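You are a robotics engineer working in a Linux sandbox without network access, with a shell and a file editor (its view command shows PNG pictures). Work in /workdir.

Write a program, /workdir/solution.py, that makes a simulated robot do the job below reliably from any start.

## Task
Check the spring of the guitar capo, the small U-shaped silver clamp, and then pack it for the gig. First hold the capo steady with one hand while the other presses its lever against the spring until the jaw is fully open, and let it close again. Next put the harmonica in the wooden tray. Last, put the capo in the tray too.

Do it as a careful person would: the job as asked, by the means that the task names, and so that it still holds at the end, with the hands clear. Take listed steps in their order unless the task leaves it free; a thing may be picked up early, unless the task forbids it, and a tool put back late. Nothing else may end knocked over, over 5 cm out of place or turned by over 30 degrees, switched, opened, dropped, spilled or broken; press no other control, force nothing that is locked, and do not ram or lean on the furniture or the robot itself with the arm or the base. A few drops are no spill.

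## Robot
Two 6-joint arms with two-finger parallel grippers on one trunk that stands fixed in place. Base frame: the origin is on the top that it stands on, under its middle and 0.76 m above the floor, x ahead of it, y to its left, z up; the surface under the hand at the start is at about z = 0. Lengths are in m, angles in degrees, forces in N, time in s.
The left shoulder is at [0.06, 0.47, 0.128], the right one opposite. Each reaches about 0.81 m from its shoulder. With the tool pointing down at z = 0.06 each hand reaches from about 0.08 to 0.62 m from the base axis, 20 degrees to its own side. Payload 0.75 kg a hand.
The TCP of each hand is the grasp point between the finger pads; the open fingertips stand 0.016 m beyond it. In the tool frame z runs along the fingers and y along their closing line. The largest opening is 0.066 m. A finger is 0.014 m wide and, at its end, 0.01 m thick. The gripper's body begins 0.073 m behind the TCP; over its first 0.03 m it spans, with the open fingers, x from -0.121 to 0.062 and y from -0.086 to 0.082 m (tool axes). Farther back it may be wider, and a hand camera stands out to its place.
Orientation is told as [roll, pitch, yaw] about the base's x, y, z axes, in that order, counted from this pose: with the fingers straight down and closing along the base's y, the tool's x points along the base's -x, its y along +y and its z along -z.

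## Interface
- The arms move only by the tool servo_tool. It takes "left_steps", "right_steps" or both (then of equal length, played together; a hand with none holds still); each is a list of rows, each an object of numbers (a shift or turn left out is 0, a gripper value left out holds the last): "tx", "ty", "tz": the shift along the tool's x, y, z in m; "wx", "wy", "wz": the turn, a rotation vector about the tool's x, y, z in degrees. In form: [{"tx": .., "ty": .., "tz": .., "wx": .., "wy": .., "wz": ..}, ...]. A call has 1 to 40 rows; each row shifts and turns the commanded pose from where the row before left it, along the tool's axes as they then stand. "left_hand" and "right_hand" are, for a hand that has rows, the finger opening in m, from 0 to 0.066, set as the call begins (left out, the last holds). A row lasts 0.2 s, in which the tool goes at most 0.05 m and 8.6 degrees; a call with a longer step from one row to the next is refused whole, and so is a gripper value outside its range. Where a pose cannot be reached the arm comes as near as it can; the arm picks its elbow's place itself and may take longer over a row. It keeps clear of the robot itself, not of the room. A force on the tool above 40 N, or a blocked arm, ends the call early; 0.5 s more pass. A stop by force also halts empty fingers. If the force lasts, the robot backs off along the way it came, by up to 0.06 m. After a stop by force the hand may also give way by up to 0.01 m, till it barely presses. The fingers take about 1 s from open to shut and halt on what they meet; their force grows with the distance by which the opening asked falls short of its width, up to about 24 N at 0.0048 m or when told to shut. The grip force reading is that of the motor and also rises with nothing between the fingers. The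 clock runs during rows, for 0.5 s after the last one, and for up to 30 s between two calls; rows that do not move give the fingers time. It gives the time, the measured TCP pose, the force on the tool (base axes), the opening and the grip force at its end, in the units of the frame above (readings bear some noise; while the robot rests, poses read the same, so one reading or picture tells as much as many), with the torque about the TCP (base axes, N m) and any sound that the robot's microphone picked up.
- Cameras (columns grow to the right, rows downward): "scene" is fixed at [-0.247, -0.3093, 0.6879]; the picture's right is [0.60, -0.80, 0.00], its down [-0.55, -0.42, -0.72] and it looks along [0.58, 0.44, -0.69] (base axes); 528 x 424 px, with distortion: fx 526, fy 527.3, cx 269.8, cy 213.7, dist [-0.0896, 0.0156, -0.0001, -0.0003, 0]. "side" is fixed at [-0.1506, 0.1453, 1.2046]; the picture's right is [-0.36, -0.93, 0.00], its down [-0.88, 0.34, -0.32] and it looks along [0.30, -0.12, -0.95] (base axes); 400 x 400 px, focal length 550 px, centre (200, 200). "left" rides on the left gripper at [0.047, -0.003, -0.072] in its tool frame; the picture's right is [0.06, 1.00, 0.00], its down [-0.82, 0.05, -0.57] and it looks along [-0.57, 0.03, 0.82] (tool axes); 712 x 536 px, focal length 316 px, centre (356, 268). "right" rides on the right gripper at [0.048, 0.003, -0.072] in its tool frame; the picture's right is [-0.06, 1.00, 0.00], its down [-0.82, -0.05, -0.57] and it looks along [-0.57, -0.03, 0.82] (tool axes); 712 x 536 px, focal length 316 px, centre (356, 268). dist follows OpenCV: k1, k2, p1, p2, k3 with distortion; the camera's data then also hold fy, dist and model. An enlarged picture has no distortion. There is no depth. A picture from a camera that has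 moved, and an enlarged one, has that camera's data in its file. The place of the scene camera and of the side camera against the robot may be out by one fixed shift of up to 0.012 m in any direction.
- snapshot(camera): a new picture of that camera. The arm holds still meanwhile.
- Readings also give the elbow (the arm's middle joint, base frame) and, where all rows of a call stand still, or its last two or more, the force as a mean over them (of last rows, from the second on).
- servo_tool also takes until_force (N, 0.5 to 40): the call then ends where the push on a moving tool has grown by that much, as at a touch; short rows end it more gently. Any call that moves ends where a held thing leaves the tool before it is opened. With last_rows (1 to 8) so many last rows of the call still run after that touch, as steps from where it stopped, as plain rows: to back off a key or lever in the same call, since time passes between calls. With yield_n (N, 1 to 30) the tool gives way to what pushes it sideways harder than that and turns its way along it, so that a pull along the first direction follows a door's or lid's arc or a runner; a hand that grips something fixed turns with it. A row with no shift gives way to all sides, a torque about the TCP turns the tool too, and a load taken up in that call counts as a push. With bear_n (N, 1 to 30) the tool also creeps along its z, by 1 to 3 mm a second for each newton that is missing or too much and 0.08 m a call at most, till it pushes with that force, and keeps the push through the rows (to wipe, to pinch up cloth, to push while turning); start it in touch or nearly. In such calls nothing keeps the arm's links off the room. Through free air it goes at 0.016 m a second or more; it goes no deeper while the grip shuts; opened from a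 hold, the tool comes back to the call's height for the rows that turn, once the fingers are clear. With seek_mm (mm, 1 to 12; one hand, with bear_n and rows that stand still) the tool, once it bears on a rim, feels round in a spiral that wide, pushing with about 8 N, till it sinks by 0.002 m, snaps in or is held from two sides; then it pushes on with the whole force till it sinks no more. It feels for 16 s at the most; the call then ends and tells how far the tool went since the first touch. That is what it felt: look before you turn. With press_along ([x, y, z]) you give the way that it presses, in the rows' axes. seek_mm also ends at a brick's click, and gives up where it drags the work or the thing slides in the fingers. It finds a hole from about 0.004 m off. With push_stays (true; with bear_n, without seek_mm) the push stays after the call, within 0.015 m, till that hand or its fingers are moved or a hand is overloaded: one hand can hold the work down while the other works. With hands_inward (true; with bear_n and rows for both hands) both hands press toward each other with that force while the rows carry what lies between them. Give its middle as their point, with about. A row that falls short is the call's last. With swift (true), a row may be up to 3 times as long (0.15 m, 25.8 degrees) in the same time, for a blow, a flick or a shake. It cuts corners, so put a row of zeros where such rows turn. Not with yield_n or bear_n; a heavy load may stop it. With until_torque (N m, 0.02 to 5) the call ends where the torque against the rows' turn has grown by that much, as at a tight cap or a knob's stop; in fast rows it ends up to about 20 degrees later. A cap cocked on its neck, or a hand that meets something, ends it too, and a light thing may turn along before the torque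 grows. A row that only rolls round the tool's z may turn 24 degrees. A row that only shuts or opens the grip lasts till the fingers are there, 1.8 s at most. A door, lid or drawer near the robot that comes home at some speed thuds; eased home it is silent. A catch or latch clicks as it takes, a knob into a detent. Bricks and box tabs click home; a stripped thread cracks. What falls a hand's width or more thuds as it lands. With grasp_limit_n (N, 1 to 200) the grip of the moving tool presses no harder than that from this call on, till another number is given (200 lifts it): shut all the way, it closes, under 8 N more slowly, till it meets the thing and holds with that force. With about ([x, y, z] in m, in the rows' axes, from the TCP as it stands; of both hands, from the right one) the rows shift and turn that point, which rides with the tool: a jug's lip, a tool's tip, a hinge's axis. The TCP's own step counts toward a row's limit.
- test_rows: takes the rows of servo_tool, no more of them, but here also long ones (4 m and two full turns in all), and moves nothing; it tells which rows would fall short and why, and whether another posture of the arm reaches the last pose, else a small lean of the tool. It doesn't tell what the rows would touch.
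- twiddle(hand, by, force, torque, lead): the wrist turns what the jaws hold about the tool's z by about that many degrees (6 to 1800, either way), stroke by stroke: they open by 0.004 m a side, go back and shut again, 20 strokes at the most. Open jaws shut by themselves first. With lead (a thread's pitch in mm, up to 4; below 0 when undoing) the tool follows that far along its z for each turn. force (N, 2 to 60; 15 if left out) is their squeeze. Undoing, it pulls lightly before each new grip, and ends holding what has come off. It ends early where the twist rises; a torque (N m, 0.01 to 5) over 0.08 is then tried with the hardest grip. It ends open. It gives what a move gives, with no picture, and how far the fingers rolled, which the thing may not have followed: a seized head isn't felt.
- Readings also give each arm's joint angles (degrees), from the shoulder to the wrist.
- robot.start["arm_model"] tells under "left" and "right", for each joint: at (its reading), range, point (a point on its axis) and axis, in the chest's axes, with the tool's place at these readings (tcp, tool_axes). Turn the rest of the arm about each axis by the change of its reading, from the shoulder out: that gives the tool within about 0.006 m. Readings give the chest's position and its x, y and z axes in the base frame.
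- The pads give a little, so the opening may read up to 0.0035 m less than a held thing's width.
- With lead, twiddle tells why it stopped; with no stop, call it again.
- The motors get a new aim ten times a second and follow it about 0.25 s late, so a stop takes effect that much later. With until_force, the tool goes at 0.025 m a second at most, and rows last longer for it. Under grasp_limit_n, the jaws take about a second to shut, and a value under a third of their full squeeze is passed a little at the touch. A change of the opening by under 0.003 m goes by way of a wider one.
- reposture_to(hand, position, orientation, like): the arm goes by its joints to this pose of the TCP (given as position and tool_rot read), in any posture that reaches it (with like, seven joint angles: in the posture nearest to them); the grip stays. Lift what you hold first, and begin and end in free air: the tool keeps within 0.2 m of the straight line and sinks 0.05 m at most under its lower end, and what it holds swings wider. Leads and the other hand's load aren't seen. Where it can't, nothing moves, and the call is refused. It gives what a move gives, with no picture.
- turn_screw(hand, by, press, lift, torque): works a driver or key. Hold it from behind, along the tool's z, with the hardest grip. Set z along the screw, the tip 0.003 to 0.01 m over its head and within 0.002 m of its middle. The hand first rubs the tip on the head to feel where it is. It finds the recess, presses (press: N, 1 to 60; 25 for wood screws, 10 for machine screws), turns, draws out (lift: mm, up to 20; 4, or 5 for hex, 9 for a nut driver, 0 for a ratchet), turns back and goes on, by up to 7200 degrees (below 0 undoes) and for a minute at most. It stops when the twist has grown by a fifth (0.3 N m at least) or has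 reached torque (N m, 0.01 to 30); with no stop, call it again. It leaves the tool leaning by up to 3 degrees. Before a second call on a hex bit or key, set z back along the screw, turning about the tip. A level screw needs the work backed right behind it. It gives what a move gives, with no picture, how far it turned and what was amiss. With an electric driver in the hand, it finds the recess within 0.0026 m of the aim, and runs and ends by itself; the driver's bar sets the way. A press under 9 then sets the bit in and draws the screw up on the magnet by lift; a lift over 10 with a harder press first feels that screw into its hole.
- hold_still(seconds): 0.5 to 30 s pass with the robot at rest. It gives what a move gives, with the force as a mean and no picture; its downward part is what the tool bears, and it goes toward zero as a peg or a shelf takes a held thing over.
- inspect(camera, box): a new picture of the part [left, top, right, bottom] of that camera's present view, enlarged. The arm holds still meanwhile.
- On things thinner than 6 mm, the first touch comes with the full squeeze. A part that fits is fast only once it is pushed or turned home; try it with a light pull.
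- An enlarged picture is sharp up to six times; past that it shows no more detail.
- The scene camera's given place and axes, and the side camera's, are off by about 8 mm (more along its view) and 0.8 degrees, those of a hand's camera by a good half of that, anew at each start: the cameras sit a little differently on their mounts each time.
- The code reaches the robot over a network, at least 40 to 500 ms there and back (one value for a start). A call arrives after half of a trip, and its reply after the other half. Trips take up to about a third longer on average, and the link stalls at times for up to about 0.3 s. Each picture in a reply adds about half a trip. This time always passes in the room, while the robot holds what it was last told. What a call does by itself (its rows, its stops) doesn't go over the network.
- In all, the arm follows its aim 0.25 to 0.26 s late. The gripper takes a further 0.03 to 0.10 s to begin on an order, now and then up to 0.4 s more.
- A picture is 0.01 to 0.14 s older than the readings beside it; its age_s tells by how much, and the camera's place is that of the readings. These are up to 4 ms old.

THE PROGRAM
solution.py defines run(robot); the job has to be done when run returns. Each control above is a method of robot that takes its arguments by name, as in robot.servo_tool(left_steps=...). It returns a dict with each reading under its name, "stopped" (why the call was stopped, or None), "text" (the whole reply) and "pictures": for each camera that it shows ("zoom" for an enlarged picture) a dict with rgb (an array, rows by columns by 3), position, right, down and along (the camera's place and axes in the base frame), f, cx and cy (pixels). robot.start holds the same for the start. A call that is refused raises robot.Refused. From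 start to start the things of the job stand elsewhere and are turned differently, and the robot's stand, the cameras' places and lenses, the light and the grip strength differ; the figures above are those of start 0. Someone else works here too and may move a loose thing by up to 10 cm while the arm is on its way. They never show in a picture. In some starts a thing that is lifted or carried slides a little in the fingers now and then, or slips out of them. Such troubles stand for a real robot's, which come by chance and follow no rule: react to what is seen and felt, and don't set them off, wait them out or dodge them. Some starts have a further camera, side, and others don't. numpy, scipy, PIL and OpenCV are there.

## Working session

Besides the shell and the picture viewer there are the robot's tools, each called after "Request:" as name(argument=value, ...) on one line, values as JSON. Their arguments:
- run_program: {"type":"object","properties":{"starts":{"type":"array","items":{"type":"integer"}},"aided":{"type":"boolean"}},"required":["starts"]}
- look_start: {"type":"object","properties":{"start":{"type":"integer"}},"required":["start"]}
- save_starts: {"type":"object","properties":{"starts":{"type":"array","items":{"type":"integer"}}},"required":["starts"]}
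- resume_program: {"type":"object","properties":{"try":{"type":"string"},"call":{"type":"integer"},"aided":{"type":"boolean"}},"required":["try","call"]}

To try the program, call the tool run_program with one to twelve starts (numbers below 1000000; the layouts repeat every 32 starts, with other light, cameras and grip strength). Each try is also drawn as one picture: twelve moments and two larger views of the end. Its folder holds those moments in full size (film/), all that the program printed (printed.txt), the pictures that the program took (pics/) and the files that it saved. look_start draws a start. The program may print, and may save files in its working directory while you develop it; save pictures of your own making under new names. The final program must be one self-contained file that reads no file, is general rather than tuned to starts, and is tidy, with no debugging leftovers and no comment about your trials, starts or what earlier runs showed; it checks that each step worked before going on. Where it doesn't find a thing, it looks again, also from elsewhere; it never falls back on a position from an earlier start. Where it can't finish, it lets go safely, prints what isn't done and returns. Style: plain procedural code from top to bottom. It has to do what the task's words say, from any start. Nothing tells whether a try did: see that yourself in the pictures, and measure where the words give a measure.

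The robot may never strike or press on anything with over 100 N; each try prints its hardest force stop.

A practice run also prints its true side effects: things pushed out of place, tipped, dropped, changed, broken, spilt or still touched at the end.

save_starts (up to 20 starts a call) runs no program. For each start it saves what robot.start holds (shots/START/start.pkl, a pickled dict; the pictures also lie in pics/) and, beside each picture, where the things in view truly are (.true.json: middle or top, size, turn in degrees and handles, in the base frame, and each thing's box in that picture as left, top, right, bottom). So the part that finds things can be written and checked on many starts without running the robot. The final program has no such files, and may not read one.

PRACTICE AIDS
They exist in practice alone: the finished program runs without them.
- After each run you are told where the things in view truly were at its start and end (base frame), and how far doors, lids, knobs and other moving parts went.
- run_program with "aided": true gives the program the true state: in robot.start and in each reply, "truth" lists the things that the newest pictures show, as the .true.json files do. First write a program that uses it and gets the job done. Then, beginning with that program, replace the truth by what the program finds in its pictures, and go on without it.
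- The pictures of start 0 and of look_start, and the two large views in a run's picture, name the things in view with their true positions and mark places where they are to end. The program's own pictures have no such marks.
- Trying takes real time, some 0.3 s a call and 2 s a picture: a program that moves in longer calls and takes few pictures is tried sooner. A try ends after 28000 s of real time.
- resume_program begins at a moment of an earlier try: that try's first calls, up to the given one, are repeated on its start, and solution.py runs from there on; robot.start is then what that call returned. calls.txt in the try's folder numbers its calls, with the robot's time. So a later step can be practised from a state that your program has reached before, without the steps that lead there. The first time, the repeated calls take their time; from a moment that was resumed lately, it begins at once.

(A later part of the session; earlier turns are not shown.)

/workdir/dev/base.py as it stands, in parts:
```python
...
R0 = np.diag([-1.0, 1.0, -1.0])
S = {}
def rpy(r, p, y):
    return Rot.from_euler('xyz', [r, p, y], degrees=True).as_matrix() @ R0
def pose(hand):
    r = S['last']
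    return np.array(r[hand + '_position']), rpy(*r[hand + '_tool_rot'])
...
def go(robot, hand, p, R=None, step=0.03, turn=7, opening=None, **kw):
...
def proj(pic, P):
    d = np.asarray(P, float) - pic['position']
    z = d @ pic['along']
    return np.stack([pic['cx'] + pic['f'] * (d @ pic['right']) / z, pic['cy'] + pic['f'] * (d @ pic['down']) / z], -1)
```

Request:
run_program(starts=[0], aided=true)

```text
start 0: the program ran to its end; ended at 14 s after 15 calls; force stops 0; side effects: none; picture: runs/003_start0/film.png
truly, at the start (base frame, m): guitar capo middle [0.336, -0.143, 0.006], turned -36.0 degrees; capo jaw middle [0.328, -0.154, 0.006], turned to -0.0 degrees (shut 0.0, open 25.0); harmonica middle [0.209, 0.177, 0.011], turned 50.0 degrees; wooden tray top [0.17, 0.03, 0.006], turned 0.0 degrees; patch lead middle [0.258, -0.225, 0.011]; aa battery middle [0.3, 0.0, 0.007], turned 0.0 degrees; patch lead plug middle [0.199, -0.181, 0.018], turned -90.0 degrees; drive gain knob middle [0.166, -0.148, 0.043], turned to 135.0 degrees (shut 0.0, open 270.0); drive tone knob middle [0.166, -0.182, 0.043], turned to 135.0 degrees (shut 0.0, open 270.0); patch lead plug middle [0.199, -0.269, 0.018], turned -90.0 degrees; wooden tray middle [0.17, 0.03, 0.023], turned 0.0 degrees; echo time knob middle [0.166, -0.268, 0.043], turned to 135.0 degrees (shut 0.0, open 270.0); echo mix knob middle [0.166, -0.302, 0.043], turned to 135.0 degrees (shut 0.0, open 270.0); drive pedal middle [0.13, -0.165, 0.018], turned -90.0 degrees; drive pedal footswitch middle [0.094, -0.165, 0.046], slid to -0.0 (shut 0.0, open 0.002); echo pedal middle [0.13, -0.285, 0.018], turned -90.0 degrees
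truly, at the end (base frame, m): guitar capo middle [0.336, -0.143, 0.006], turned -36.0 degrees; capo jaw middle [0.328, -0.154, 0.006], turned to -0.0 degrees (shut 0.0, open 25.0); harmonica middle [0.209, 0.177, 0.011], turned 50.0 degrees; wooden tray top [0.17, 0.03, 0.006], turned 0.0 degrees; patch lead middle [0.258, -0.225, 0.011]; patch lead plug middle [0.199, -0.181, 0.018], turned -90.0 degrees; aa battery middle [0.3, 0.0, 0.007], turned 0.0 degrees; drive gain knob middle [0.166, -0.148, 0.043], turned to 135.0 degrees (shut 0.0, open 270.0); drive tone knob middle [0.166, -0.182, 0.043], turned to 135.0 degrees (shut 0.0, open 270.0); patch lead plug middle [0.199, -0.269, 0.018], turned -90.0 degrees; drive pedal middle [0.13, -0.165, 0.018], turned -90.0 degrees; echo time knob middle [0.166, -0.268, 0.043], turned to 135.0 degrees (shut 0.0, open 270.0); echo mix knob middle [0.166, -0.302, 0.043], turned to 135.0 degrees (shut 0.0, open 270.0); drive pedal footswitch middle [0.094, -0.165, 0.046], slid to -0.0 (shut 0.0, open 0.002); wooden tray middle [0.17, 0.03, 0.023], turned 0.0 degrees; echo pedal middle [0.13, -0.285, 0.018], turned -90.0 degrees
truly, parts that move: capo jaw turns from 0 (shut) to 25 (open) degrees: -0 at the start, -0 to -0 on the way, -0 at the end; drive gain knob turns from 0 (shut) to 270 (open) degrees: 135 at the start, 135 to 135 on the way, 135 at the end; drive tone knob turns from 0 (shut) to 270 (open) degrees: 135 at the start, 135 to 135 on the way, 135 at the end; echo time knob turns from 0 (shut) to 270 (open) degrees: 135 at the start, 135 to 135 on the way, 135 at the end; echo mix knob turns from 0 (shut) to 270 (open) degrees: 135 at the start, 135 to 135 on the way, 135 at the end; drive pedal footswitch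 slides from 0 (shut) to 2 (open) mm: -0 at the start, -0 to -0 on the way, -0 at the end
-0.143  0.086] 1
   right t=3.3 [0.3358, -0.1422, 0.0848] [0.0, -0.1, 0.0] F [6.4, 6.8, 4.9] open 0.0661 0.0 q [49.9, 18.0, 0.0, 93.7, -0.1, 68.3, 49.9] None
go right [ 0.336 -0.143  0.056] 1
   right t=4.2 [0.3356, -0.1419, 0.0634] [0.7, -0.5, -0.1] F [2.0, 2.1, 5.8] open 0.0661 0.1 q [50.0, 19.1, 0.0, 96.3, 0.1, 63.8, 49.9] None
taken
dict_keys(['stopped', 'text', 'taken', 'truth', 'pictures'])
351.0381002759362 184.51586829259745
2.44 times; it has an f, cx and cy of its own
{'position': array([ 0.2874, -0.14  ,  0.1337]), 'right': array([0.0592, 0.9982, 0.0135]), 'down': array([ 0.8119, -0.0561,  0.5811]), 'along': array([ 0.5807, -0.0234, -0.8137]), 'f': 769.8, 'cx': 368.2, 'cy': 472.7, 'age_s': 0.11, 'rgb': (536, 712, 3)}
go right [ 0.356 -0.143  0.056] 6
   right t=6.4 [0.352, -0.1449, 0.0496] [-0.7, 35.2, -0.3] F [-17.0, -12.8, -0.3] open 0.0661 0.1 q [38.7, 40.7, 0.0, 69.5, 21.0, 98.3, 36.5] None
taken
dict_keys(['stopped', 'text', 'taken', 'truth', 'pictures'])
362.60946572319676 223.65262022460837
2.44 times; it has an f, cx and cy of its own
{'position': array([ 0.355 , -0.1409,  0.1357]), 'right': array([ 0.0456,  0.998 , -0.0428]), 'down': array([ 0.999 , -0.0459, -0.0058]), 'along': array([-0.0078, -0.0424, -0.999 ]), 'f': 769.8, 'cx': 341.4, 'cy': 377.6, 'age_s': 0.092, 'rgb': (536, 712, 3)}
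go right [ 0.336 -0.143  0.046] 10
   right t=9.4 [0.3383, -0.1443, 0.035] [0.8, 1.5, 53.4] F [13.4, 12.8, -2.9] open 0.0661 0.1 q [49.2, 23.0, 0.0, 96.2, 0.7, 62.5, -4.6] None
taken
dict_keys(['stopped', 'text', 'taken', 'truth', 'pictures'])
363.3060718927977 215.02140877341736
2.44 times; it has an f, cx and cy of its own
{'position': array([ 0.3097, -0.1804,  0.1076]), 'right': array([-0.7678,  0.6406,  0.0122]), 'down': array([0.5387, 0.6351, 0.5535]), 'along': array([ 0.3468,  0.4316, -0.8327]), 'f': 769.8, 'cx': 338.9, 'cy': 397.1, 'age_s': 0.109, 'rgb': (536, 712, 3)}
go right [ 0.336 -0.143  0.046] 13
   right t=13.1 [0.3353, -0.1433, 0.0452] [0.1, -0.1, -35.5] F [11.1, 10.3, -3.7] open 0.0661 0.0 q [49.9, 20.9, 0.0, 97.4, -0.1, 61.6, 85.3] None
taken
dict_keys(['stopped', 'text', 'taken', 'truth', 'pictures'])
357.10320862300586 201.3537468314363
2.44 times; it has an f, cx and cy of its own
{'position': array([ 0.2985, -0.1136,  0.1168]), 'right': array([0.6276, 0.7785, 0.0015]), 'down': array([ 0.6359, -0.5137,  0.5759]), 'along': array([ 0.4491, -0.3604, -0.8175]), 'f': 769.8, 'cx': 353.6, 'cy': 431.2, 'age_s': 0.102, 'rgb': (536, 712, 3)}
```

```bash
cd /workdir; ls runs/003_start0 runs/003_start0/pics runs/003_start0/film; head -50 runs/003_start0/printed.txt | cut -c1-400; cat runs/003_start0/calls.txt | cut -c1-200
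```

```text
runs/003_start0:
calls.txt
film
film.png
pics
printed.txt
solution.py

runs/003_start0/film:
00_0s.png
01_0s.png
02_6s.png
03_6s.png
04_6s.png
05_6s.png
06_13s.png
07_13s.png
08_13s.png
09_13s.png
10_14s.png
11_14s.png

runs/003_start0/pics:
000_left.json
000_left.png
000_right.json
000_right.png
000_scene.json
000_scene.png
000_side.json
000_side.png
005_right.json
005_right.png
006_zoom.json
006_zoom.png
009_right.json
009_right.png
010_zoom.json
010_zoom.png
012_right.json
012_right.png
013_zoom.json
013_zoom.png
016_right.json
016_right.png
017_zoom.json
017_zoom.png
<class 'list'> ['Refused', 'start']
{'name': 'guitar capo', 'centre': [0.336, -0.143, 0.006], 'size': [0.066, 0.039, 0.012], 'yaw': -36.0, 'tilt': 0, 'foot_top_z': [0.0, 0.012]}
go right [ 0.336 -0.143  0.086] 5
   right t=1.7 [0.3394, -0.1432, 0.0896] [-0.1, -0.1, 0.0] F [6.9, 5.9, 3.4] open 0.0661 0.0 q [49.5, 18.0, 0.0, 92.7, -0.1, 69.4, 49.5] None
t: 1.7
left_position: [0.3371, 0.1093, 0.2301]
left_tool_rot: [0.6, 0.4, 0.0]
left_ft_force: [4.1, -4.5, 3.8]
left_ft_torque: [0.12, 0.09, -0.04]
left_opening: 0.0661
left_finger_force: 0.1
left_joint angles: [52.5, 20.4, 0.0, 61.7, 0.0, 98.7, 52.4]
left_elbow: [0.1572, 0.3415, 0.3876]
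right_position: [0.3394, -0.1432, 0.0896]
right_tool_rot: [-0.1, -0.1, 0.0]
right_ft_force: [6.9, 5.9, 3.4]
right_ft_torque: [-0.27, 0.12, 0.11]
right_opening: 0.0661
right_finger_force: 0.0
right_joint angles: [49.5, 18.0, 0.0, 92.7, -0.1, 69.4, 49.5]
right_elbow: [0.155, -0.3583, 0.3935]
right joints allow a turn about the tool's z of: [120.0, -220.0]
chest position: [0.0001, 0.0004, 0.128]
chest axes: [[1.0, 0.0, 0.0], [0.0, 1.0, 0.0], [0.0, 0.0, 1.0]]
dict_keys(['stopped', 'text', 't', 'left_position', 'left_tool_rot', 'left_ft_force', 'left_ft_torque', 'left_opening', 'left_finger_force', 'left_joint angles', 'left_elbow', 'right_position', 'right_tool_rot', 'right_ft_force', 'right_ft_torque', 'right_opening', 'right_finger_force', 'right_joint angles', 'right_elbow', "right joints allow a turn about the tool's z of", 'chest position', 'chest
go right [ 0.336 -0.143  0.086] 1
   right t=2.5 [0.3363, -0.1421, 0.0856] [0.0, -0.1, 0.0] F [6.8, 6.5, 4.8] open 0.0661 0.1 q [49.9, 18.0, 0.0, 93.5, -0.1, 68.5, 49.9] None
go right [ 0.336 -0.143  0.086] 1
   right t=3.3 [0.3358, -0.1422, 0.0848] [0.0, -0.1, 0.0] F [6.4, 6.8, 4.9] open 0.0661 0.0 q [49.9, 18.0, 0.0, 93.7, -0.1, 68.3, 49.9] None
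go right [ 0.336 -0.143  0.056] 1
   right t=4.2 [0.3356, -0.1419, 0.0634] [0.7, -0.5, -0.1] F [2.0, 2.1, 5.8] open 0.0661 0.1 q [50.0, 19.1, 0.0, 96.3, 0.1, 63.8, 49.9] None
taken
dict_keys(['stopped', 'text', 'taken', 'truth', 'pictures'])
351.0381002759362 184.51586829259745
2.44 times; it has an f, cx and cy of its own
{'position': array([ 0.2874, -0.14  ,  0.1337]), 'right': array([0.0592, 0.9982, 0.0135]), 'down': array([ 0.8119, -0.0561,  0.5811]), 'along': array([ 0.5807, -0.0234, -0.8137]), 'f': 769.8, 'cx': 368.2, 'cy': 472.7, 'age_s': 0.11, 'rgb': (536, 712, 3)}
go right [ 0.356 -0.143  0.056] 6
   right t=6.4 [0.352, -0.1449, 0.0496] [-0.7, 35.2, -0.3] F [-17.0, -12.8, -0.3] open 0.0661 0.1 q [38.7, 40.7, 0.0, 69.5, 21.0, 98.3, 36.5] None
taken
dict_keys(['stopped', 'text', 'taken', 'truth', 'pictures'])
362.60946572319676 223.65262022460837
2.44 times; it has an f, cx and cy of its own
{'position': array([ 0.355 , -0.1409,  0.1357]), 'right': array([ 0.0456,  0.998 , -0.0428]), 'down': array([ 0.999 , -0.0459, -0.0058]), 'along': array([-0.0078, -0.0424, -0.999 ]), 'f': 769.8, 'cx': 341.4, 'cy': 377.6, 'age_s': 0.092, 'rgb': (536, 712, 3)}
go right [ 0.336 -0.143  0.046] 10
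   right t=9.4 [0.3383, -0.1443, 0.035] [0.8, 1.5, 53.4] F [13.4, 12.8, -2.9] open 0.0661 0.1 q [49.2, 23.0, 0.0, 96.2, 0.7, 62.5, -4.6] None
taken
dict_keys(['stopped', 'text', 'taken', 'truth', 'pictures'])
363.3060718927977 215.02140877341736
2.44 times; it has an f, cx and cy of its own
{'position': array([ 0.3097, -0.1804,  0.1076]), 'right': array([-0.7678,  0.6406,  0.0122]), 'down': array([0.5387, 0.6351, 0.5535]), 'along': array([ 0.3468,  0.4316, -0.8327]), 'f': 769.8, 'cx': 338.9, 'cy': 397.1, 'age_s': 0.109, 'rgb': (536, 712, 3)}
1 1.7 s servo_tool
2 2.5 s servo_tool
3 3.3 s servo_tool
4 4.2 s servo_tool
5 4.3 s snapshot
6 4.5 s inspect
7 6.4 s servo_tool
8 6.6 s snapshot
9 6.8 s inspect
10 9.4 s servo_tool
11 9.6 s snapshot
12 9.8 s inspect
13 13.1 s servo_tool
14 13.2 s snapshot
15 13.4 s inspect
```

```bash
cd /workdir; cat > mont.py <<'E'
import cv2,numpy as np,sys,os
def mont(files,out,cols=2,w=712,labels=None):
    ims=[]
    for i,f in enumerate(files):
        im=cv2.imread(f) if isinstance(f,str) else f
        h=int(w*0.753)
        s=min(w/im.shape[1],h/im.shape[0])
        im=cv2.resize(im,None,fx=s,fy=s,interpolation=cv2.INTER_AREA if s<1 else cv2.INTER_CUBIC)
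        c=np.zeros((h,w,3),np.uint8); c[:im.shape[0],:im.shape[1]]=im[:h,:w]
        lab=labels[i] if labels else (os.path.basename(f)[:-4] if isinstance(f,str) else str(i))
        cv2.putText(c,lab,(4,16),0,0.55,(0,255,255),1); ims.append(c)
    while len(ims)%cols: ims.append(np.zeros_like(ims[0]))
    cv2.imwrite(out,np.vstack([np.hstack(ims[i:i+cols]) for i in range(0,len(ims),cols)]))
if __name__=='__main__':
    mont(sys.argv[4:],sys.argv[1],int(sys.argv[2]),int(sys.argv[3]))
E
python3 mont.py pics/a.jpg 2 712 runs/003_start0/pics/0{06,10,13,17}_zoom.png
```

```text
(no output)
```

View /workdir/pics/a.jpg

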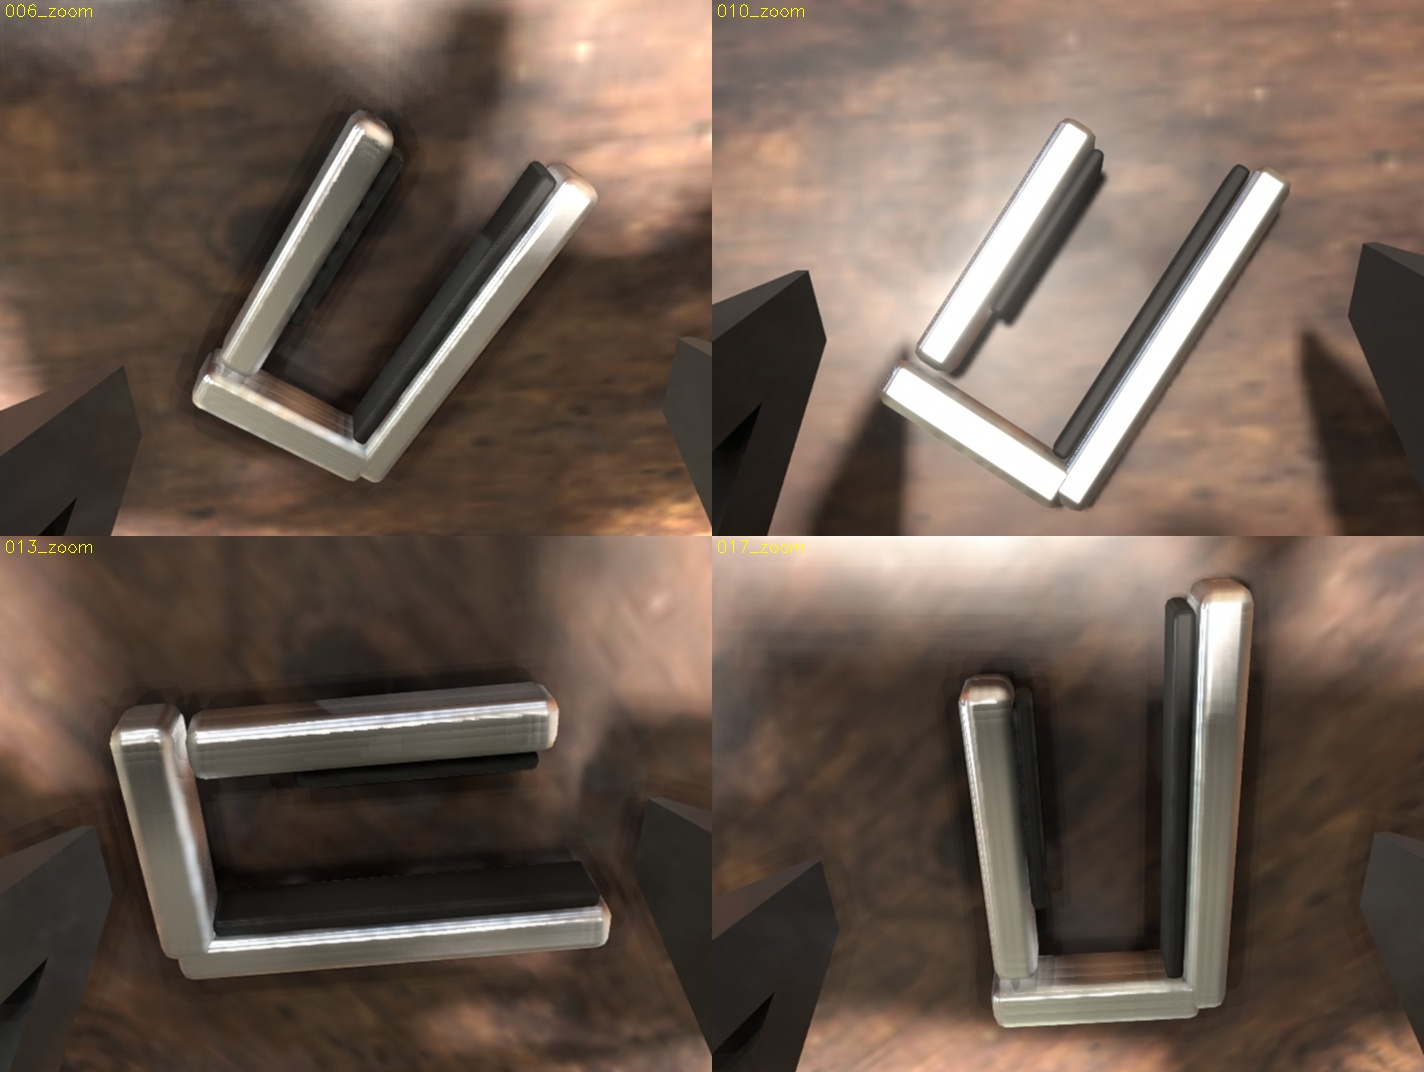

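View /workdir/runs/003_start0/film.png

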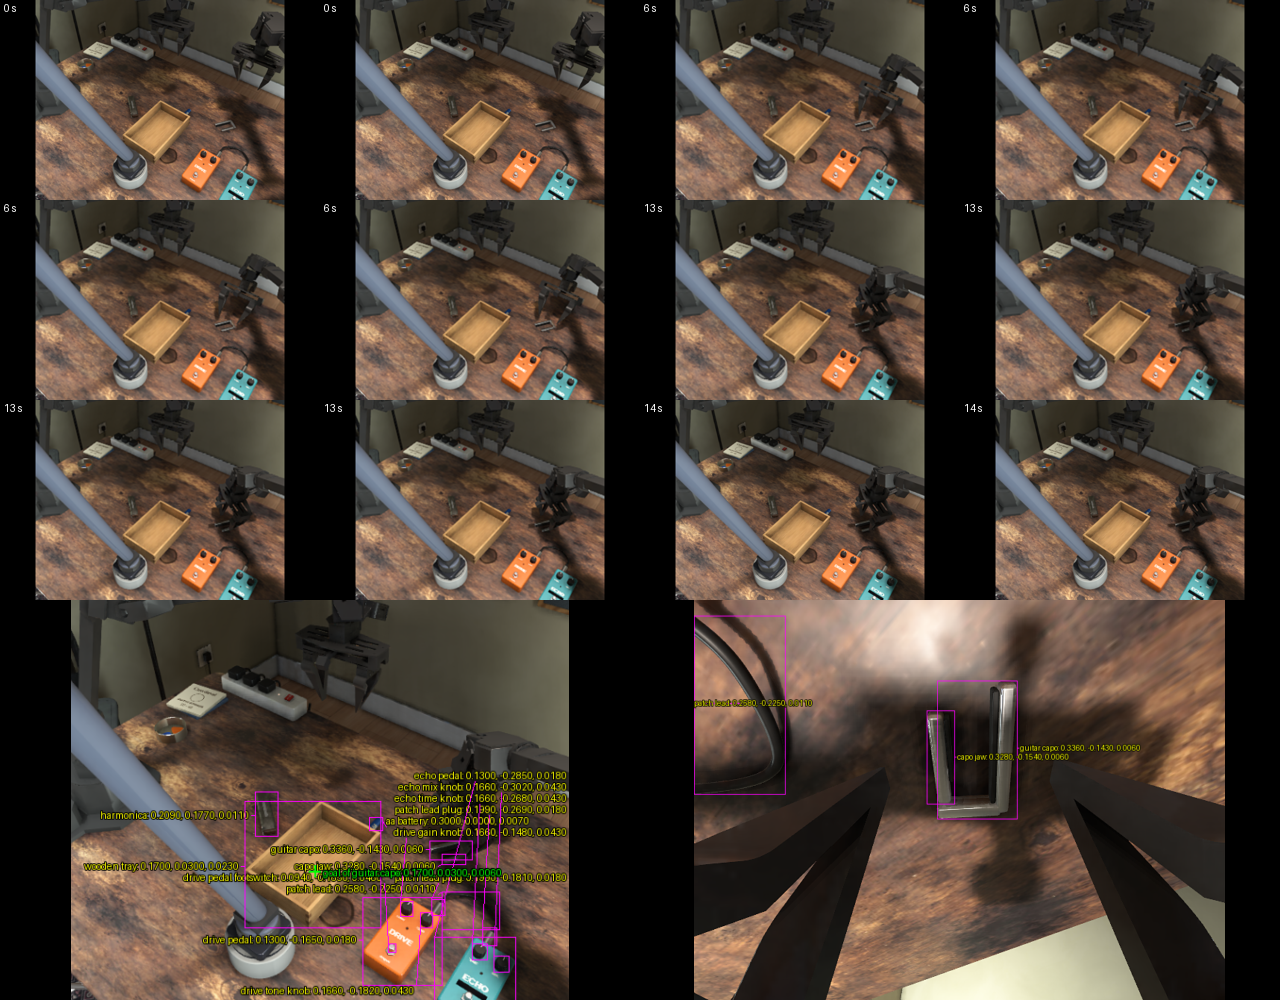

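```bash
cd /workdir; python3 - <<'E'
import pickle,numpy as np
np.set_printoptions(precision=4,suppress=True,linewidth=200)
import sys; sys.path.insert(0,'dev')
from base import *
for s in range(0,32,3):
    st=pickle.load(open(f'shots/{s}/start.pkl','rb'))
    o=''
    for h in('left','right'):
        p=st['pictures'][h]; R=rpy(*st[h+'_tool_rot']); P=np.array(st[h+'_position'])
        o+=f" {h} f={p['f']} {p['rgb'].shape[:2]} {p['cx']},{p['cy']} {'dist' in p} pos {R.T@(p['position']-P)} al {R.T@p['along']} rt {R.T@p['right']}\n"
    print(s,st['left_position'],st['right_position'],st['right_tool_rot'],st['arm_model']['right']['point'][0],st['pictures']['scene']['f'],st['pictures']['scene'].get('dist'));print(o,end='')
E
cat > dev/p2.py <<'E'
def step(robot, hand, d, n=1, still=0):
    p0, Ra = pose(hand)
    t = Ra.T @ np.array(d) / n
    rows = [dict(tx=float(t[0]), ty=float(t[1]), tz=float(t[2]))] * n + [dict(tx=0)] * still
    r = robot.servo_tool(**{hand + '_steps': rows}); S['last'] = r
    S['cmd'] = S['cmd'] + d
    print('d', np.array(d) * 1000, 'moved', (pose(hand)[0] - p0) * 1000, 'err', (pose(hand)[0] - S['cmd']) * 1000, r[hand + '_tool_rot'], r[hand + '_ft_force'], 't', r['t'])
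def run(robot):
    S['last'] = robot.start
    S['cmd'] = np.array([0.40, -0.10, 0.08])
    go(robot, 'right', S['cmd'], rpy(0, 0, 0))
    step(robot, 'right', [0, 0, 0.], 1)
    step(robot, 'right', [0, 0, 0.], 5)
    for ax in (2, 0, 1):
        for sg in (-1, 1, -1):
            for k in range(5):
                d = np.zeros(3); d[ax] = 0.003 * sg
                step(robot, 'right', d)
            step(robot, 'right', [0, 0, 0.], 5)
        print()
    step(robot, 'right', [0, 0, -0.03], 1); step(robot, 'right', [0, 0, 0.], 5)
    step(robot, 'right', [0, 0, 0.03], 1); step(robot, 'right', [0, 0, 0.], 5)
    step(robot, 'right', [0, 0, -0.03], 10); step(robot, 'right', [0, 0, 0.], 5)
    step(robot, 'right', [0, 0, 0.03], 10); step(robot, 'right', [0, 0, 0.], 5)
    go(robot, 'right', [0.40, -0.04, 0.12], rpy(0, 0, -60))
    go(robot, 'right', [0.40, -0.04, 0.10], rpy(45, 0, 0) @ R0 @ rpy(0, 0, -90))
    go(robot, 'left', [0.40, 0.14, 0.20], rpy(0, 0, 60))
    go(robot, 'left', [0.40, 0.04, 0.10], rpy(-45, 0, 0) @ R0 @ rpy(0, 0, 90))
    for c in ('left', 'right', 'scene', 'side'): robot.snapshot(camera=c)
    go(robot, 'left', [0.40, 0.0, 0.10], rpy(-45, 0, 0) @ R0 @ rpy(0, 0, 90), opening=0.04)
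    go(robot, 'right', [0.40, -0.04, 0.10], rpy(45, 0, 0) @ R0 @ rpy(0, 0, -90), opening=0.009)
    robot.hold_still(seconds=1)
    for c in ('left', 'right', 'scene', 'side'): p = robot.snapshot(camera=c)['pictures'][c]
    u, v = proj(robot.snapshot(camera='scene')['pictures']['scene'], [0.4, -0.02, 0.16])
    robot.inspect(camera='scene', box=[int(u - 90), int(v - 70), int(u + 90), int(v + 70)])
E
cat dev/base.py dev/p2.py > solution.py
```

```text
0 [0.337, 0.1094, 0.2306] [0.3849, -0.1641, 0.1955] [-0.5, 0.5, 0.1] [0.06, -0.47, -0.048] 526.0 [-0.0896  0.0156 -0.0001 -0.0003  0.    ]
 left f=316.0 (536, 712) 356.0,268.0 False pos [ 0.047  -0.0034 -0.0711] al [-0.573   0.0353  0.8187] rt [ 0.0613  0.9982 -0.0001]
 right f=316.0 (536, 712) 356.0,268.0 False pos [ 0.047   0.003  -0.0713] al [-0.5737 -0.0331  0.8184] rt [-0.0587  0.9983 -0.0007]
3 [0.359, 0.2153, 0.1963] [0.3408, -0.0962, 0.2188] [-0.6, 0.5, 0.1] [0.06, -0.47, -0.048] 526.0 [-0.0896  0.0156 -0.0001 -0.0003  0.    ]
 left f=316.0 (536, 712) 356.0,268.0 False pos [ 0.0478 -0.0036 -0.0712] al [-0.5741  0.0355  0.8179] rt [ 0.0613  0.9981 -0.0003]
 right f=316.0 (536, 712) 356.0,268.0 False pos [ 0.0475  0.0024 -0.0715] al [-0.5739 -0.0343  0.8182] rt [-0.0584  0.9983  0.0009]
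6 [0.3529, 0.2247, 0.2206] [0.2859, -0.0519, 0.2424] [-0.7, 0.0, -0.1] [0.06, -0.47, -0.048] 526.0 [-0.0896  0.0156 -0.0001 -0.0003  0.    ]
 left f=316.0 (536, 712) 356.0,268.0 False pos [ 0.0476 -0.0038 -0.0712] al [-0.5743  0.0344  0.8181] rt [0.0608 0.9981 0.0007]
 right f=316.0 (536, 712) 356.0,268.0 False pos [ 0.0471  0.0024 -0.0716] al [-0.5728 -0.0339  0.819 ] rt [-0.0593  0.9982 -0.0001]
9 [0.3892, 0.1535, 0.1954] [0.3699, -0.1953, 0.1969] [-0.4, 0.4, 0.0] [0.06, -0.47, -0.048] 506.0 [-0.0896  0.0156 -0.0001 -0.0003  0.    ]
 left f=316.0 (536, 712) 356.0,268.0 False pos [ 0.0477 -0.0021 -0.0712] al [-0.5729  0.0357  0.8189] rt [ 0.0594  0.9982 -0.002 ]
 right f=316.0 (536, 712) 356.0,268.0 False pos [ 0.0475  0.0031 -0.0714] al [-0.5727 -0.0332  0.8191] rt [-0.0598  0.9982 -0.0015]
12 [0.3911, 0.1478, 0.1948] [0.3216, -0.1471, 0.1965] [-0.4, 0.3, 0.1] [0.06, -0.47, -0.048] 410.8 [-0.0896  0.0156 -0.0001 -0.0003  0.    ]
 left f=316.0 (536, 712) 356.0,268.0 False pos [ 0.0471 -0.0036 -0.071 ] al [-0.5733  0.0343  0.8186] rt [0.06   0.9982 0.0002]
 right f=316.0 (536, 712) 356.0,268.0 False pos [ 0.0474  0.003  -0.0717] al [-0.574  -0.0353  0.8181] rt [-0.0604  0.9982  0.0007]
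15 [0.343, 0.0897, 0.2362] [0.3011, -0.1863, 0.2617] [-0.5, 0.5, 0.1] [0.06, -0.47, -0.048] 526.0 [-0.0896  0.0156 -0.0001 -0.0003  0.    ]
 left f=316.0 (536, 712) 356.0,268.0 False pos [ 0.0479 -0.0022 -0.0713] al [-0.5742  0.0344  0.818 ] rt [0.0613 0.9982 0.001 ]
 right f=316.0 (536, 712) 356.0,268.0 False pos [ 0.0484  0.0029 -0.0712] al [-0.5751 -0.0343  0.8173] rt [-0.0585  0.9982  0.0008]
18 [0.346, 0.0753, 0.195] [0.3552, -0.2198, 0.2237] [-0.2, 0.6, 0.1] [0.06, -0.47, -0.048] 507.3 [-0.0896  0.0156 -0.0001 -0.0003  0.    ]
 left f=316.0 (536, 712) 356.0,268.0 False pos [ 0.0484 -0.0026 -0.0711] al [-0.5756  0.0344  0.817 ] rt [ 0.0593  0.9983 -0.0003]
 right f=316.0 (536, 712) 356.0,268.0 False pos [ 0.0476  0.0027 -0.0714] al [-0.5755 -0.0341  0.817 ] rt [-0.0599  0.9982 -0.0003]
21 [0.3411, 0.0959, 0.1951] [0.3091, -0.1732, 0.2848] [-0.4, 0.3, 0.1] [0.06, -0.47, -0.048] 526.0 [-0.0896  0.0156 -0.0001 -0.0003  0.    ]
 left f=316.0 (536, 712) 356.0,268.0 False pos [ 0.047  -0.0034 -0.0712] al [-0.5734  0.0338  0.8186] rt [0.0609 0.9982 0.0015]
 right f=316.0 (536, 712) 356.0,268.0 False pos [ 0.0472  0.0029 -0.0715] al [-0.5723 -0.0359  0.8193] rt [-0.0604  0.9982  0.0015]
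24 [0.3373, 0.1081, 0.2456] [0.3006, -0.1872, 0.2694] [-0.4, 0.4, 0.1] [0.06, -0.47, -0.048] 460.2 [-0.0896  0.0156 -0.0001 -0.0003  0.    ]
 left f=316.0 (536, 712) 356.0,268.0 False pos [ 0.0471 -0.0019 -0.0713] al [-0.5736  0.0343  0.8184] rt [ 0.059   0.9983 -0.0005]
 right f=316.0 (536, 712) 356.0,268.0 False pos [ 0.0477  0.0031 -0.0717] al [-0.5726 -0.0349  0.8191] rt [-0.0607  0.9981  0.0001]
27 [0.3443, 0.084, 0.1949] [0.3555, -0.2213, 0.1972] [-0.4, 0.2, 0.0] [0.06, -0.47, -0.048] 526.0 [-0.0896  0.0156 -0.0001 -0.0003  0.    ]
 left f=316.0 (536, 712) 356.0,268.0 False pos [ 0.0465 -0.003  -0.0713] al [-0.5736  0.0349  0.8184] rt [ 0.0596  0.9982 -0.0009]
 right f=316.0 (536, 712) 356.0,268.0 False pos [ 0.0474  0.003  -0.0713] al [-0.5739 -0.034   0.8183] rt [-0.0604  0.9982 -0.0009]
30 [0.334, 0.1191, 0.2315] [0.4145, -0.2551, 0.1965] [-0.4, 0.5, 0.0] [0.06, -0.47, -0.048] 526.0 [-0.0896  0.0156 -0.0001 -0.0003  0.    ]
 left f=316.0 (536, 712) 356.0,268.0 False pos [ 0.0475 -0.0034 -0.0712] al [-0.5727  0.0337  0.819 ] rt [ 0.0585  0.9982 -0.0002]
 right f=316.0 (536, 712) 356.0,268.0 False pos [ 0.0474  0.0028 -0.0716] al [-0.5738 -0.0348  0.8184] rt [-0.0608  0.9981 -0.0002]
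```

Request:
run_program(starts=[4])

```text
start 4: the program ran to its end; ended at 122 s after 82 calls; force stops 0; side effects: none; picture: runs/004_start4/film.png
truly, at the start (base frame, m): guitar capo middle [0.337, -0.09, 0.006], turned 43.0 degrees; capo jaw middle [0.347, -0.101, 0.006], turned to -0.0 degrees (shut 0.0, open 25.0); harmonica middle [0.368, 0.236, 0.011], turned 19.0 degrees; wooden tray top [0.22, 0.08, 0.006], turned 0.0 degrees; drive gain knob middle [0.216, -0.098, 0.043], turned to 135.0 degrees (shut 0.0, open 270.0); drive tone knob middle [0.216, -0.132, 0.043], turned to 135.0 degrees (shut 0.0, open 270.0); patch lead plug middle [0.249, -0.131, 0.018], turned -90.0 degrees; patch lead middle [0.308, -0.175, 0.011]; drive pedal footswitch middle [0.144, -0.115, 0.046], slid to -0.0 (shut 0.0, open 0.002); echo time knob middle [0.216, -0.218, 0.043], turned to 135.0 degrees (shut 0.0, open 270.0); drive pedal middle [0.18, -0.115, 0.018], turned -90.0 degrees; patch lead plug middle [0.249, -0.219, 0.018], turned -90.0 degrees; echo mix knob middle [0.216, -0.252, 0.043], turned to 135.0 degrees (shut 0.0, open 270.0); echo pedal footswitch middle [0.144, -0.235, 0.046], slid to -0.0 (shut 0.0, open 0.002); echo pedal middle [0.18, -0.235, 0.018], turned -90.0 degrees; aa battery middle [0.35, 0.05, 0.007], turned 0.0 degrees
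truly, at the end (base frame, m): guitar capo middle [0.337, -0.09, 0.006], turned 43.0 degrees; capo jaw middle [0.347, -0.101, 0.006], turned to -0.0 degrees (shut 0.0, open 25.0); harmonica middle [0.368, 0.236, 0.011], turned 19.0 degrees; wooden tray top [0.22, 0.08, 0.006], turned 0.0 degrees; aa battery middle [0.35, 0.05, 0.007], turned 0.0 degrees; patch lead middle [0.308, -0.175, 0.011]; patch lead plug middle [0.249, -0.131, 0.018], turned -90.0 degrees; drive gain knob middle [0.216, -0.098, 0.043], turned to 135.0 degrees (shut 0.0, open 270.0); drive tone knob middle [0.216, -0.132, 0.043], turned to 135.0 degrees (shut 0.0, open 270.0); wooden tray middle [0.22, 0.08, 0.023], turned 0.0 degrees; patch lead plug middle [0.249, -0.219, 0.018], turned -90.0 degrees; drive pedal middle [0.18, -0.115, 0.018], turned -90.0 degrees; echo time knob middle [0.216, -0.218, 0.043], turned to 135.0 degrees (shut 0.0, open 270.0); drive pedal footswitch middle [0.144, -0.115, 0.046], slid to -0.0 (shut 0.0, open 0.002); echo mix knob middle [0.216, -0.252, 0.043], turned to 135.0 degrees (shut 0.0, open 270.0); echo pedal middle [0.18, -0.235, 0.018], turned -90.0 degrees
truly, parts that move: capo jaw turns from 0 (shut) to 25 (open) degrees: -0 at the start, -0 to -0 on the way, -0 at the end; drive gain knob turns from 0 (shut) to 270 (open) degrees: 135 at the start, 135 to 135 on the way, 135 at the end; drive tone knob turns from 0 (shut) to 270 (open) degrees: 135 at the start, 135 to 135 on the way, 135 at the end; drive pedal footswitch slides from 0 (shut) to 2 (open) mm: -0 at the start, -0 to -0 on the way, -0 at the end; echo time knob turns from 0 (shut) to 270 (open) degrees: 135 at the start, 135 to 135 on the way, 135 at the end; echo mix knob turns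 from 0 (shut) to 270 (open) degrees: 135 at the start, 135 to 135 on the way, 135 at the end; echo pedal footswitch slides from 0 (shut) to 2 (open) mm: -0 at the start, -0 to -0 on the way, -0 at the end
-9.6, -11.2, -2.9] t 72.4
d [ 0. -3.  0.] moved [-0.3 -0.3 -0.7] err [-0.2  1.7  1.8] [0.3, 0.0, 0.1] [5.3, 7.3, 4.9] t 73.6
d [ 0. -3.  0.] moved [-1.3 -3.3 -4.3] err [-1.5  1.4 -2.5] [-0.1, 0.4, 0.0] [7.8, 9.1, 1.6] t 74.9
d [ 0. -3.  0.] moved [-0.1 -3.4 -3.7] err [-1.6  1.  -6.2] [-0.4, 0.7, 0.0] [10.6, 11.9, 1.4] t 76.2
d [ 0. -3.  0.] moved [-0.1 -3.4 -3. ] err [-1.7  0.6 -9.2] [-0.8, 1.0, -0.1] [11.7, 14.3, -1.2] t 77.4
d [ 0. -3.  0.] moved [ 0.  -3.1 -3. ] err [ -1.7   0.5 -12.2] [-1.0, 1.2, -0.1] [14.0, 15.1, -1.4] t 78.7
d [0. 0. 0.] moved [ 0.  -0.3  0.3] err [ -1.7   0.2 -11.9] [-0.9, 1.1, -0.1] [11.4, 13.0, -2.7] t 80.7

d [  0.   0. -30.] moved [ 3.7  2.9 -8.9] err [2.  3.1 9.2] [0.7, -0.4, -0.1] [2.0, 3.2, 5.8] t 82.0
d [0. 0. 0.] moved [ 0.  -0.3 -1. ] err [2.  2.8 8.2] [0.7, -0.4, -0.1] [1.1, 2.6, 5.9] t 84.0
d [ 0.  0. 30.] moved [-3.4 -4.5  7.5] err [ -1.4  -1.7 -14.3] [-1.0, 1.2, -0.2] [-1.5, -1.7, -6.9] t 85.3
d [0. 0. 0.] moved [0.6 0.3 1.2] err [ -0.8  -1.4 -13.1] [-0.9, 1.1, -0.2] [-2.0, -1.1, -7.7] t 87.3
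d [  0.   0. -30.] moved [ 3.7  4.8 -8.7] err [2.9 3.4 8.2] [0.8, -0.4, -0.1] [2.0, 2.6, 6.1] t 90.5
d [0. 0. 0.] moved [-0.4 -0.4 -0.9] err [2.5 3.  7.3] [0.7, -0.3, -0.1] [1.8, 1.7, 5.7] t 92.7
d [ 0.  0. 30.] moved [-3.9 -5.2  6.7] err [ -1.4  -2.2 -16. ] [-1.2, 1.3, -0.2] [-1.0, -1.4, -7.9] t 95.8
d [0. 0. 0.] moved [0.5 0.6 1.5] err [ -0.9  -1.6 -14.5] [-1.0, 1.2, -0.2] [-0.6, 0.0, -6.6] t 97.8
go right [ 0.4  -0.04  0.12] 9
   right t=100.6 [0.4018, -0.0408, 0.1392] [1.7, 0.8, -59.5] F [-16.2, -21.3, -7.4] open 0.0658 0.1 q [51.4, 41.4, 0.0, 43.8, 0.1, 92.9, 110.9] None
go right [ 0.4  -0.04  0.1 ] 8
   right t=103.3 [0.3971, -0.0371, 0.0833] [-1.5, 43.1, -90.8] F [14.3, 11.9, -4.1] open 0.0658 0.0 q [41.0, 26.4, 0.0, 91.7, 50.3, 43.3, 98.9] None
go left [0.4  0.14 0.2 ] 9
   left t=106.1 [0.401, 0.1416, 0.2028] [-0.4, -0.2, 59.7] F [-13.9, 15.2, -9.1] open 0.0658 0.0 q [44.0, 23.2, 0.0, 62.5, -0.2, 93.9, 103.7] None
go left [0.4  0.04 0.1 ] 8
   left t=108.7 [0.401, 0.0371, 0.1044] [-0.7, 44.9, 89.5] F [1.3, -1.3, 4.7] open 0.0658 0.0 q [40.6, 24.4, 0.0, 91.5, 50.8, 43.4, 98.5] None
go left [0.4 0.  0.1] 2
   left t=113.3 [0.3978, 0.0035, 0.094] [1.3, 44.8, 90.9] F [-12.1, 11.8, 0.7] open 0.0397 0.0 q [43.7, 29.2, 0.0, 85.6, 49.4, 42.9, 103.3] None
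go right [ 0.4  -0.04  0.1 ] 1
   right t=115.1 [0.401, -0.0399, 0.099] [0.1, 45.3, -90.1] F [11.9, 11.4, -4.0] open 0.0092 0.0 q [40.2, 24.6, 0.0, 92.5, 52.5, 43.0, 96.7] None
```

```bash
cd /workdir; head -60 runs/004_start4/printed.txt | cut -c1-130; ls runs/004_start4/pics | grep png | tr '\n' ' '; cd runs/004_start4/pics; python3 /workdir/mont.py /workdir/pics/a.jpg 3 640 $(ls *.png | tail -10 | sed -n '1,3p;5,6p;10p')
```

```text
go right [ 0.4  -0.1   0.08] 6
   right t=2.1 [0.3964, -0.1023, 0.0841] [0.0, 0.1, -0.1] F [-12.4, -12.5, -0.4] open 0.0658 0.0 q [47.5, 31.3, 0.0, 72.0, 0.1, 76
d [0. 0. 0.] moved [ 0.8  0.6 -0.4] err [-2.8 -1.7  3.7] [0.1, 0.1, -0.1] [-11.6, -12.4, -0.1] t 3.4
d [0. 0. 0.] moved [0.5 0.3 0.2] err [-2.3 -1.4  3.9] [0.2, 0.0, -0.1] [-9.7, -10.3, 0.5] t 5.4
d [ 0.  0. -3.] moved [ 0.6  0.4 -1.7] err [-1.7 -1.   5.2] [0.2, 0.0, -0.1] [-9.3, -9.1, 0.8] t 6.7
d [ 0.  0. -3.] moved [ 1.6  1.7 -0.4] err [-0.1  0.7  7.8] [0.6, -0.3, -0.1] [-0.8, 0.0, 5.8] t 8.0
d [ 0.  0. -3.] moved [ 0.5  0.4 -2.4] err [0.4 1.1 8.4] [0.7, -0.4, -0.1] [2.6, 3.3, 5.5] t 9.2
d [ 0.  0. -3.] moved [ 0.   0.4 -2.3] err [0.4 1.5 9.1] [0.7, -0.5, -0.1] [2.8, 3.0, 6.9] t 10.5
d [ 0.  0. -3.] moved [ 0.2  0.1 -3.4] err [0.6 1.6 8.7] [0.7, -0.4, -0.1] [2.2, 2.5, 6.0] t 11.8
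d [0. 0. 0.] moved [-0.3 -0.4 -1.1] err [0.3 1.2 7.6] [0.6, -0.4, -0.1] [-0.8, 1.2, 4.7] t 13.9
d [0. 0. 3.] moved [ 0.  -0.2 -0.3] err [0.3 1.  4.3] [0.6, -0.3, -0.1] [-9.3, -9.6, -0.3] t 15.2
d [0. 0. 3.] moved [-1.  -1.1  0. ] err [-0.7 -0.1  1.3] [0.3, 0.0, -0.1] [-12.4, -13.0, -3.0] t 16.5
d [0. 0. 3.] moved [-0.4 -0.7  0.8] err [-1.1 -0.8 -0.9] [0.1, 0.2, -0.1] [-11.0, -12.0, -4.0] t 17.8
d [0. 0. 3.] moved [0.2 0.1 2.1] err [-0.9 -0.7 -1.8] [0.0, 0.2, -0.1] [-10.8, -11.4, -4.3] t 19.1
d [0. 0. 3.] moved [-0.1  0.   1.6] err [-1.  -0.7 -3.2] [-0.1, 0.3, -0.2] [-6.5, -6.3, -3.7] t 20.4
d [0. 0. 0.] moved [0.2 0.2 0.3] err [-0.8 -0.5 -2.9] [-0.1, 0.3, -0.2] [-4.8, -5.6, -3.4] t 22.4
d [ 0.  0. -3.] moved [0.2 0.3 0.1] err [-0.6 -0.2  0.2] [0.0, 0.3, -0.1] [2.8, 2.7, 2.3] t 23.7
d [ 0.  0. -3.] moved [ 0.7  0.8 -0.3] err [0.1 0.6 2.9] [0.2, 0.0, -0.1] [3.9, 4.3, 4.1] t 24.9
d [ 0.  0. -3.] moved [ 0.4  0.5 -0.6] err [0.5 1.1 5.3] [0.4, -0.1, -0.1] [4.8, 4.9, 4.8] t 26.1
d [ 0.  0. -3.] moved [ 0.6  0.5 -1.4] err [1.1 1.6 6.9] [0.6, -0.3, -0.1] [4.1, 4.2, 6.4] t 27.4
d [ 0.  0. -3.] moved [-0.1 -0.2 -2.2] err [1.  1.4 7.7] [0.7, -0.4, -0.1] [3.1, 3.4, 5.5] t 28.6
d [0. 0. 0.] moved [-0.2 -0.2 -0.8] err [0.8 1.2 6.9] [0.6, -0.3, -0.1] [1.6, 2.6, 4.9] t 30.6

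d [-3.  0.  0.] moved [-2.  -1.  -3.4] err [1.8 0.2 3.5] [0.3, 0.0, -0.1] [6.2, 6.2, 4.5] t 31.9
d [-3.  0.  0.] moved [-2.4  0.1 -2.6] err [2.4 0.3 0.9] [0.1, 0.2, 0.0] [7.7, 5.7, 4.2] t 33.4
d [-3.  0.  0.] moved [-4.   0.2 -3.5] err [ 1.4  0.5 -2.6] [-0.2, 0.5, 0.0] [9.6, 10.2, 1.9] t 34.6
d [-3.  0.  0.] moved [-3.4 -0.5 -3.9] err [ 1.   0.  -6.5] [-0.5, 0.7, 0.0] [11.8, 11.3, 1.7] t 35.9
d [-3.  0.  0.] moved [-3.  -1.1 -3.7] err [  1.   -1.1 -10.2] [-0.8, 1.0, 0.0] [14.0, 14.1, -0.8] t 37.2
d [0. 0. 0.] moved [-0.6 -0.2 -0.6] err [  0.4  -1.3 -10.8] [-0.8, 1.0, 0.1] [11.7, 13.7, -0.4] t 39.2
d [3. 0. 0.] moved [ 0.  -0.1  0.1] err [ -2.6  -1.4 -10.7] [-0.8, 1.0, 0.1] [-2.2, -1.7, -5.1] t 40.5
d [3. 0. 0.] moved [2.3 0.6 3.1] err [-3.3 -0.8 -7.6] [-0.5, 0.7, 0.0] [-7.0, -6.6, -5.9] t 41.8
d [3. 0. 0.] moved [ 3.3 -0.4  2.2] err [-3.  -1.2 -5.4] [-0.3, 0.5, 0.0] [-7.8, -8.4, -4.2] t 43.0
d [3. 0. 0.] moved [3.6 0.7 4.4] err [-2.4 -0.5 -1. ] [0.0, 0.2, -0.1] [-10.2, -10.3, -3.5] t 44.2
d [3. 0. 0.] moved [3.7 0.5 4.4] err [-1.7  0.   3.4] [0.4, -0.1, -0.1] [-13.9, -14.4, -2.7] t 45.5
d [0. 0. 0.] moved [0.5 0.3 0.5] err [-1.2  0.3  3.9] [0.4, -0.1, -0.1] [-12.2, -11.6, -2.0] t 47.5
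d [-3.  0.  0.] moved [0.1 0.1 0. ] err [1.9 0.4 3.9] [0.4, -0.1, -0.1] [4.8, 3.8, 3.9] t 48.7
d [-3.  0.  0.] moved [-3.3 -0.6 -3.4] err [ 1.6 -0.2  0.5] [0.1, 0.2, 0.0] [8.2, 6.6, 3.2] t 49.9
d [-3.  0.  0.] moved [-3.4 -0.4 -4. ] err [ 1.2 -0.6 -3.5] [-0.3, 0.5, 0.0] [9.3, 10.7, 1.5] t 51.2
d [-3.  0.  0.] moved [-2.3 -0.5 -2.2] err [ 1.9 -1.1 -5.7] [-0.4, 0.7, 0.0] [10.3, 11.5, 1.6] t 52.5
d [-3.  0.  0.] moved [-4.6 -0.2 -4.7] err [  0.3  -1.3 -10.4] [-0.8, 1.0, 0.0] [14.2, 15.4, -0.5] t 53.7
d [0. 0. 0.] moved [-0.3 -0.1  0. ] err [  0.   -1.4 -10.4] [-0.8, 1.0, 0.1] [11.1, 12.9, -1.4] t 55.7

d [ 0. -3.  0.] moved [-1.3 -1.4 -1.8] err [ -1.3   0.2 -12.2] [-1.0, 1.2, 0.1] [14.3, 15.9, -2.6] t 56.9
d [ 0. -3.  0.] moved [-0.3 -2.2  0.1] err [ -1.6   1.  -12.1] [-1.0, 1.2, -0.1] [13.7, 17.4, -0.2] t 58.3
d [ 0. -3.  0.] moved [-0.4 -3.2  0.3] err [ -2.    0.8 -11.8] [-1.0, 1.2, -0.1] [12.8, 16.1, -1.1] t 59.5
d [ 0. -3.  0.] moved [-0.3 -2.5 -1.3] err [ -2.3   1.3 -13.1] [-1.0, 1.2, 0.0] [14.0, 16.6, -1.6] t 60.7
d [ 0. -3.  0.] moved [ 0.7 -2.7  0.6] err [ -1.6   1.6 -12.5] [-1.0, 1.2, -0.1] [13.8, 16.7, -1.6] t 62.0
d [0. 0. 0.] moved [ 0.1 -0.4  0.2] err [ -1.5   1.2 -12.3] [-1.0, 1.1, -0.1] [12.0, 13.5, -1.5] t 64.0
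d [0. 3. 0.] moved [ 0.  -0.1  0.3] err [ -1.5  -1.9 -12. ] [-0.9, 1.1, -0.1] [-1.2, -1.8, -6.2] t 65.3
d [0. 3. 0.] moved [0.4 2.5 2.5] err [-1.1 -2.4 -9.5] [-0.6, 0.9, 0.0] [-5.0, -6.6, -6.0] t 66.7
d [0. 3. 0.] moved [0.4 3.2 3.9] err [-0.7 -2.2 -5.6] [-0.3, 0.6, 0.0] [-6.0, -8.5, -4.8] t 67.9
d [0. 3. 0.] moved [0.  3.8 3.6] err [-0.7 -1.4 -2. ] [0.0, 0.3, 0.1] [-8.7, -10.5, -4.0] t 69.1
d [0. 3. 0.] moved [0.7 3.  4.2] err [ 0.  -1.4  2.2] [0.3, 0.0, 0.0] [-10.6, -14.2, -2.1] t 70.4
d [0. 0. 0.] moved [0.1 0.4 0.3] err [ 0.1 -1.   2.5] [0.4, 0.0, 0.1] [-9.6, -11.2, -2.9] t 72.4
d [ 0. -3.  0.] moved [-0.3 -0.3 -0.7] err [-0.2  1.7  1.8] [0.3, 0.0, 0.1] [5.3, 7.3, 4.9] t 73.6
d [ 0. -3.  0.] moved [-1.3 -3.3 -4.3] err [-1.5  1.4 -2.5] [-0.1, 0.4, 0.0] [7.8, 9.1, 1.6] t 74.9
d [ 0. -3.  0.] moved [-0.1 -3.4 -3.7] err [-1.6  1.  -6.2] [-0.4, 0.7, 0.0] [10.6, 11.9, 1.4] t 76.2
d [ 0. -3.  0.] moved [-0.1 -3.4 -3. ] err [-1.7  0.6 -9.2] [-0.8, 1.0, -0.1] [11.7, 14.3, -1.2] t 77.4
d [ 0. -3.  0.] moved [ 0.  -3.1 -3. ] err [ -1.7   0.5 -12.2] [-1.0, 1.2, -0.1] [14.0, 15.1, -1.4] t 78.7
d [0. 0. 0.] moved [ 0.  -0.3  0.3] err [ -1.7   0.2 -11.9] [-0.9, 1.1, -0.1] [11.4, 13.0, -2.7] t 80.7
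000_left.png 000_right.png 000_scene.png 000_side.png 087_left.png 088_right.png 089_scene.png 090_side.png 095_left.png 096_right.png 097_scene.png 098_side.png 099_scene.png 100_zoom.png 
```

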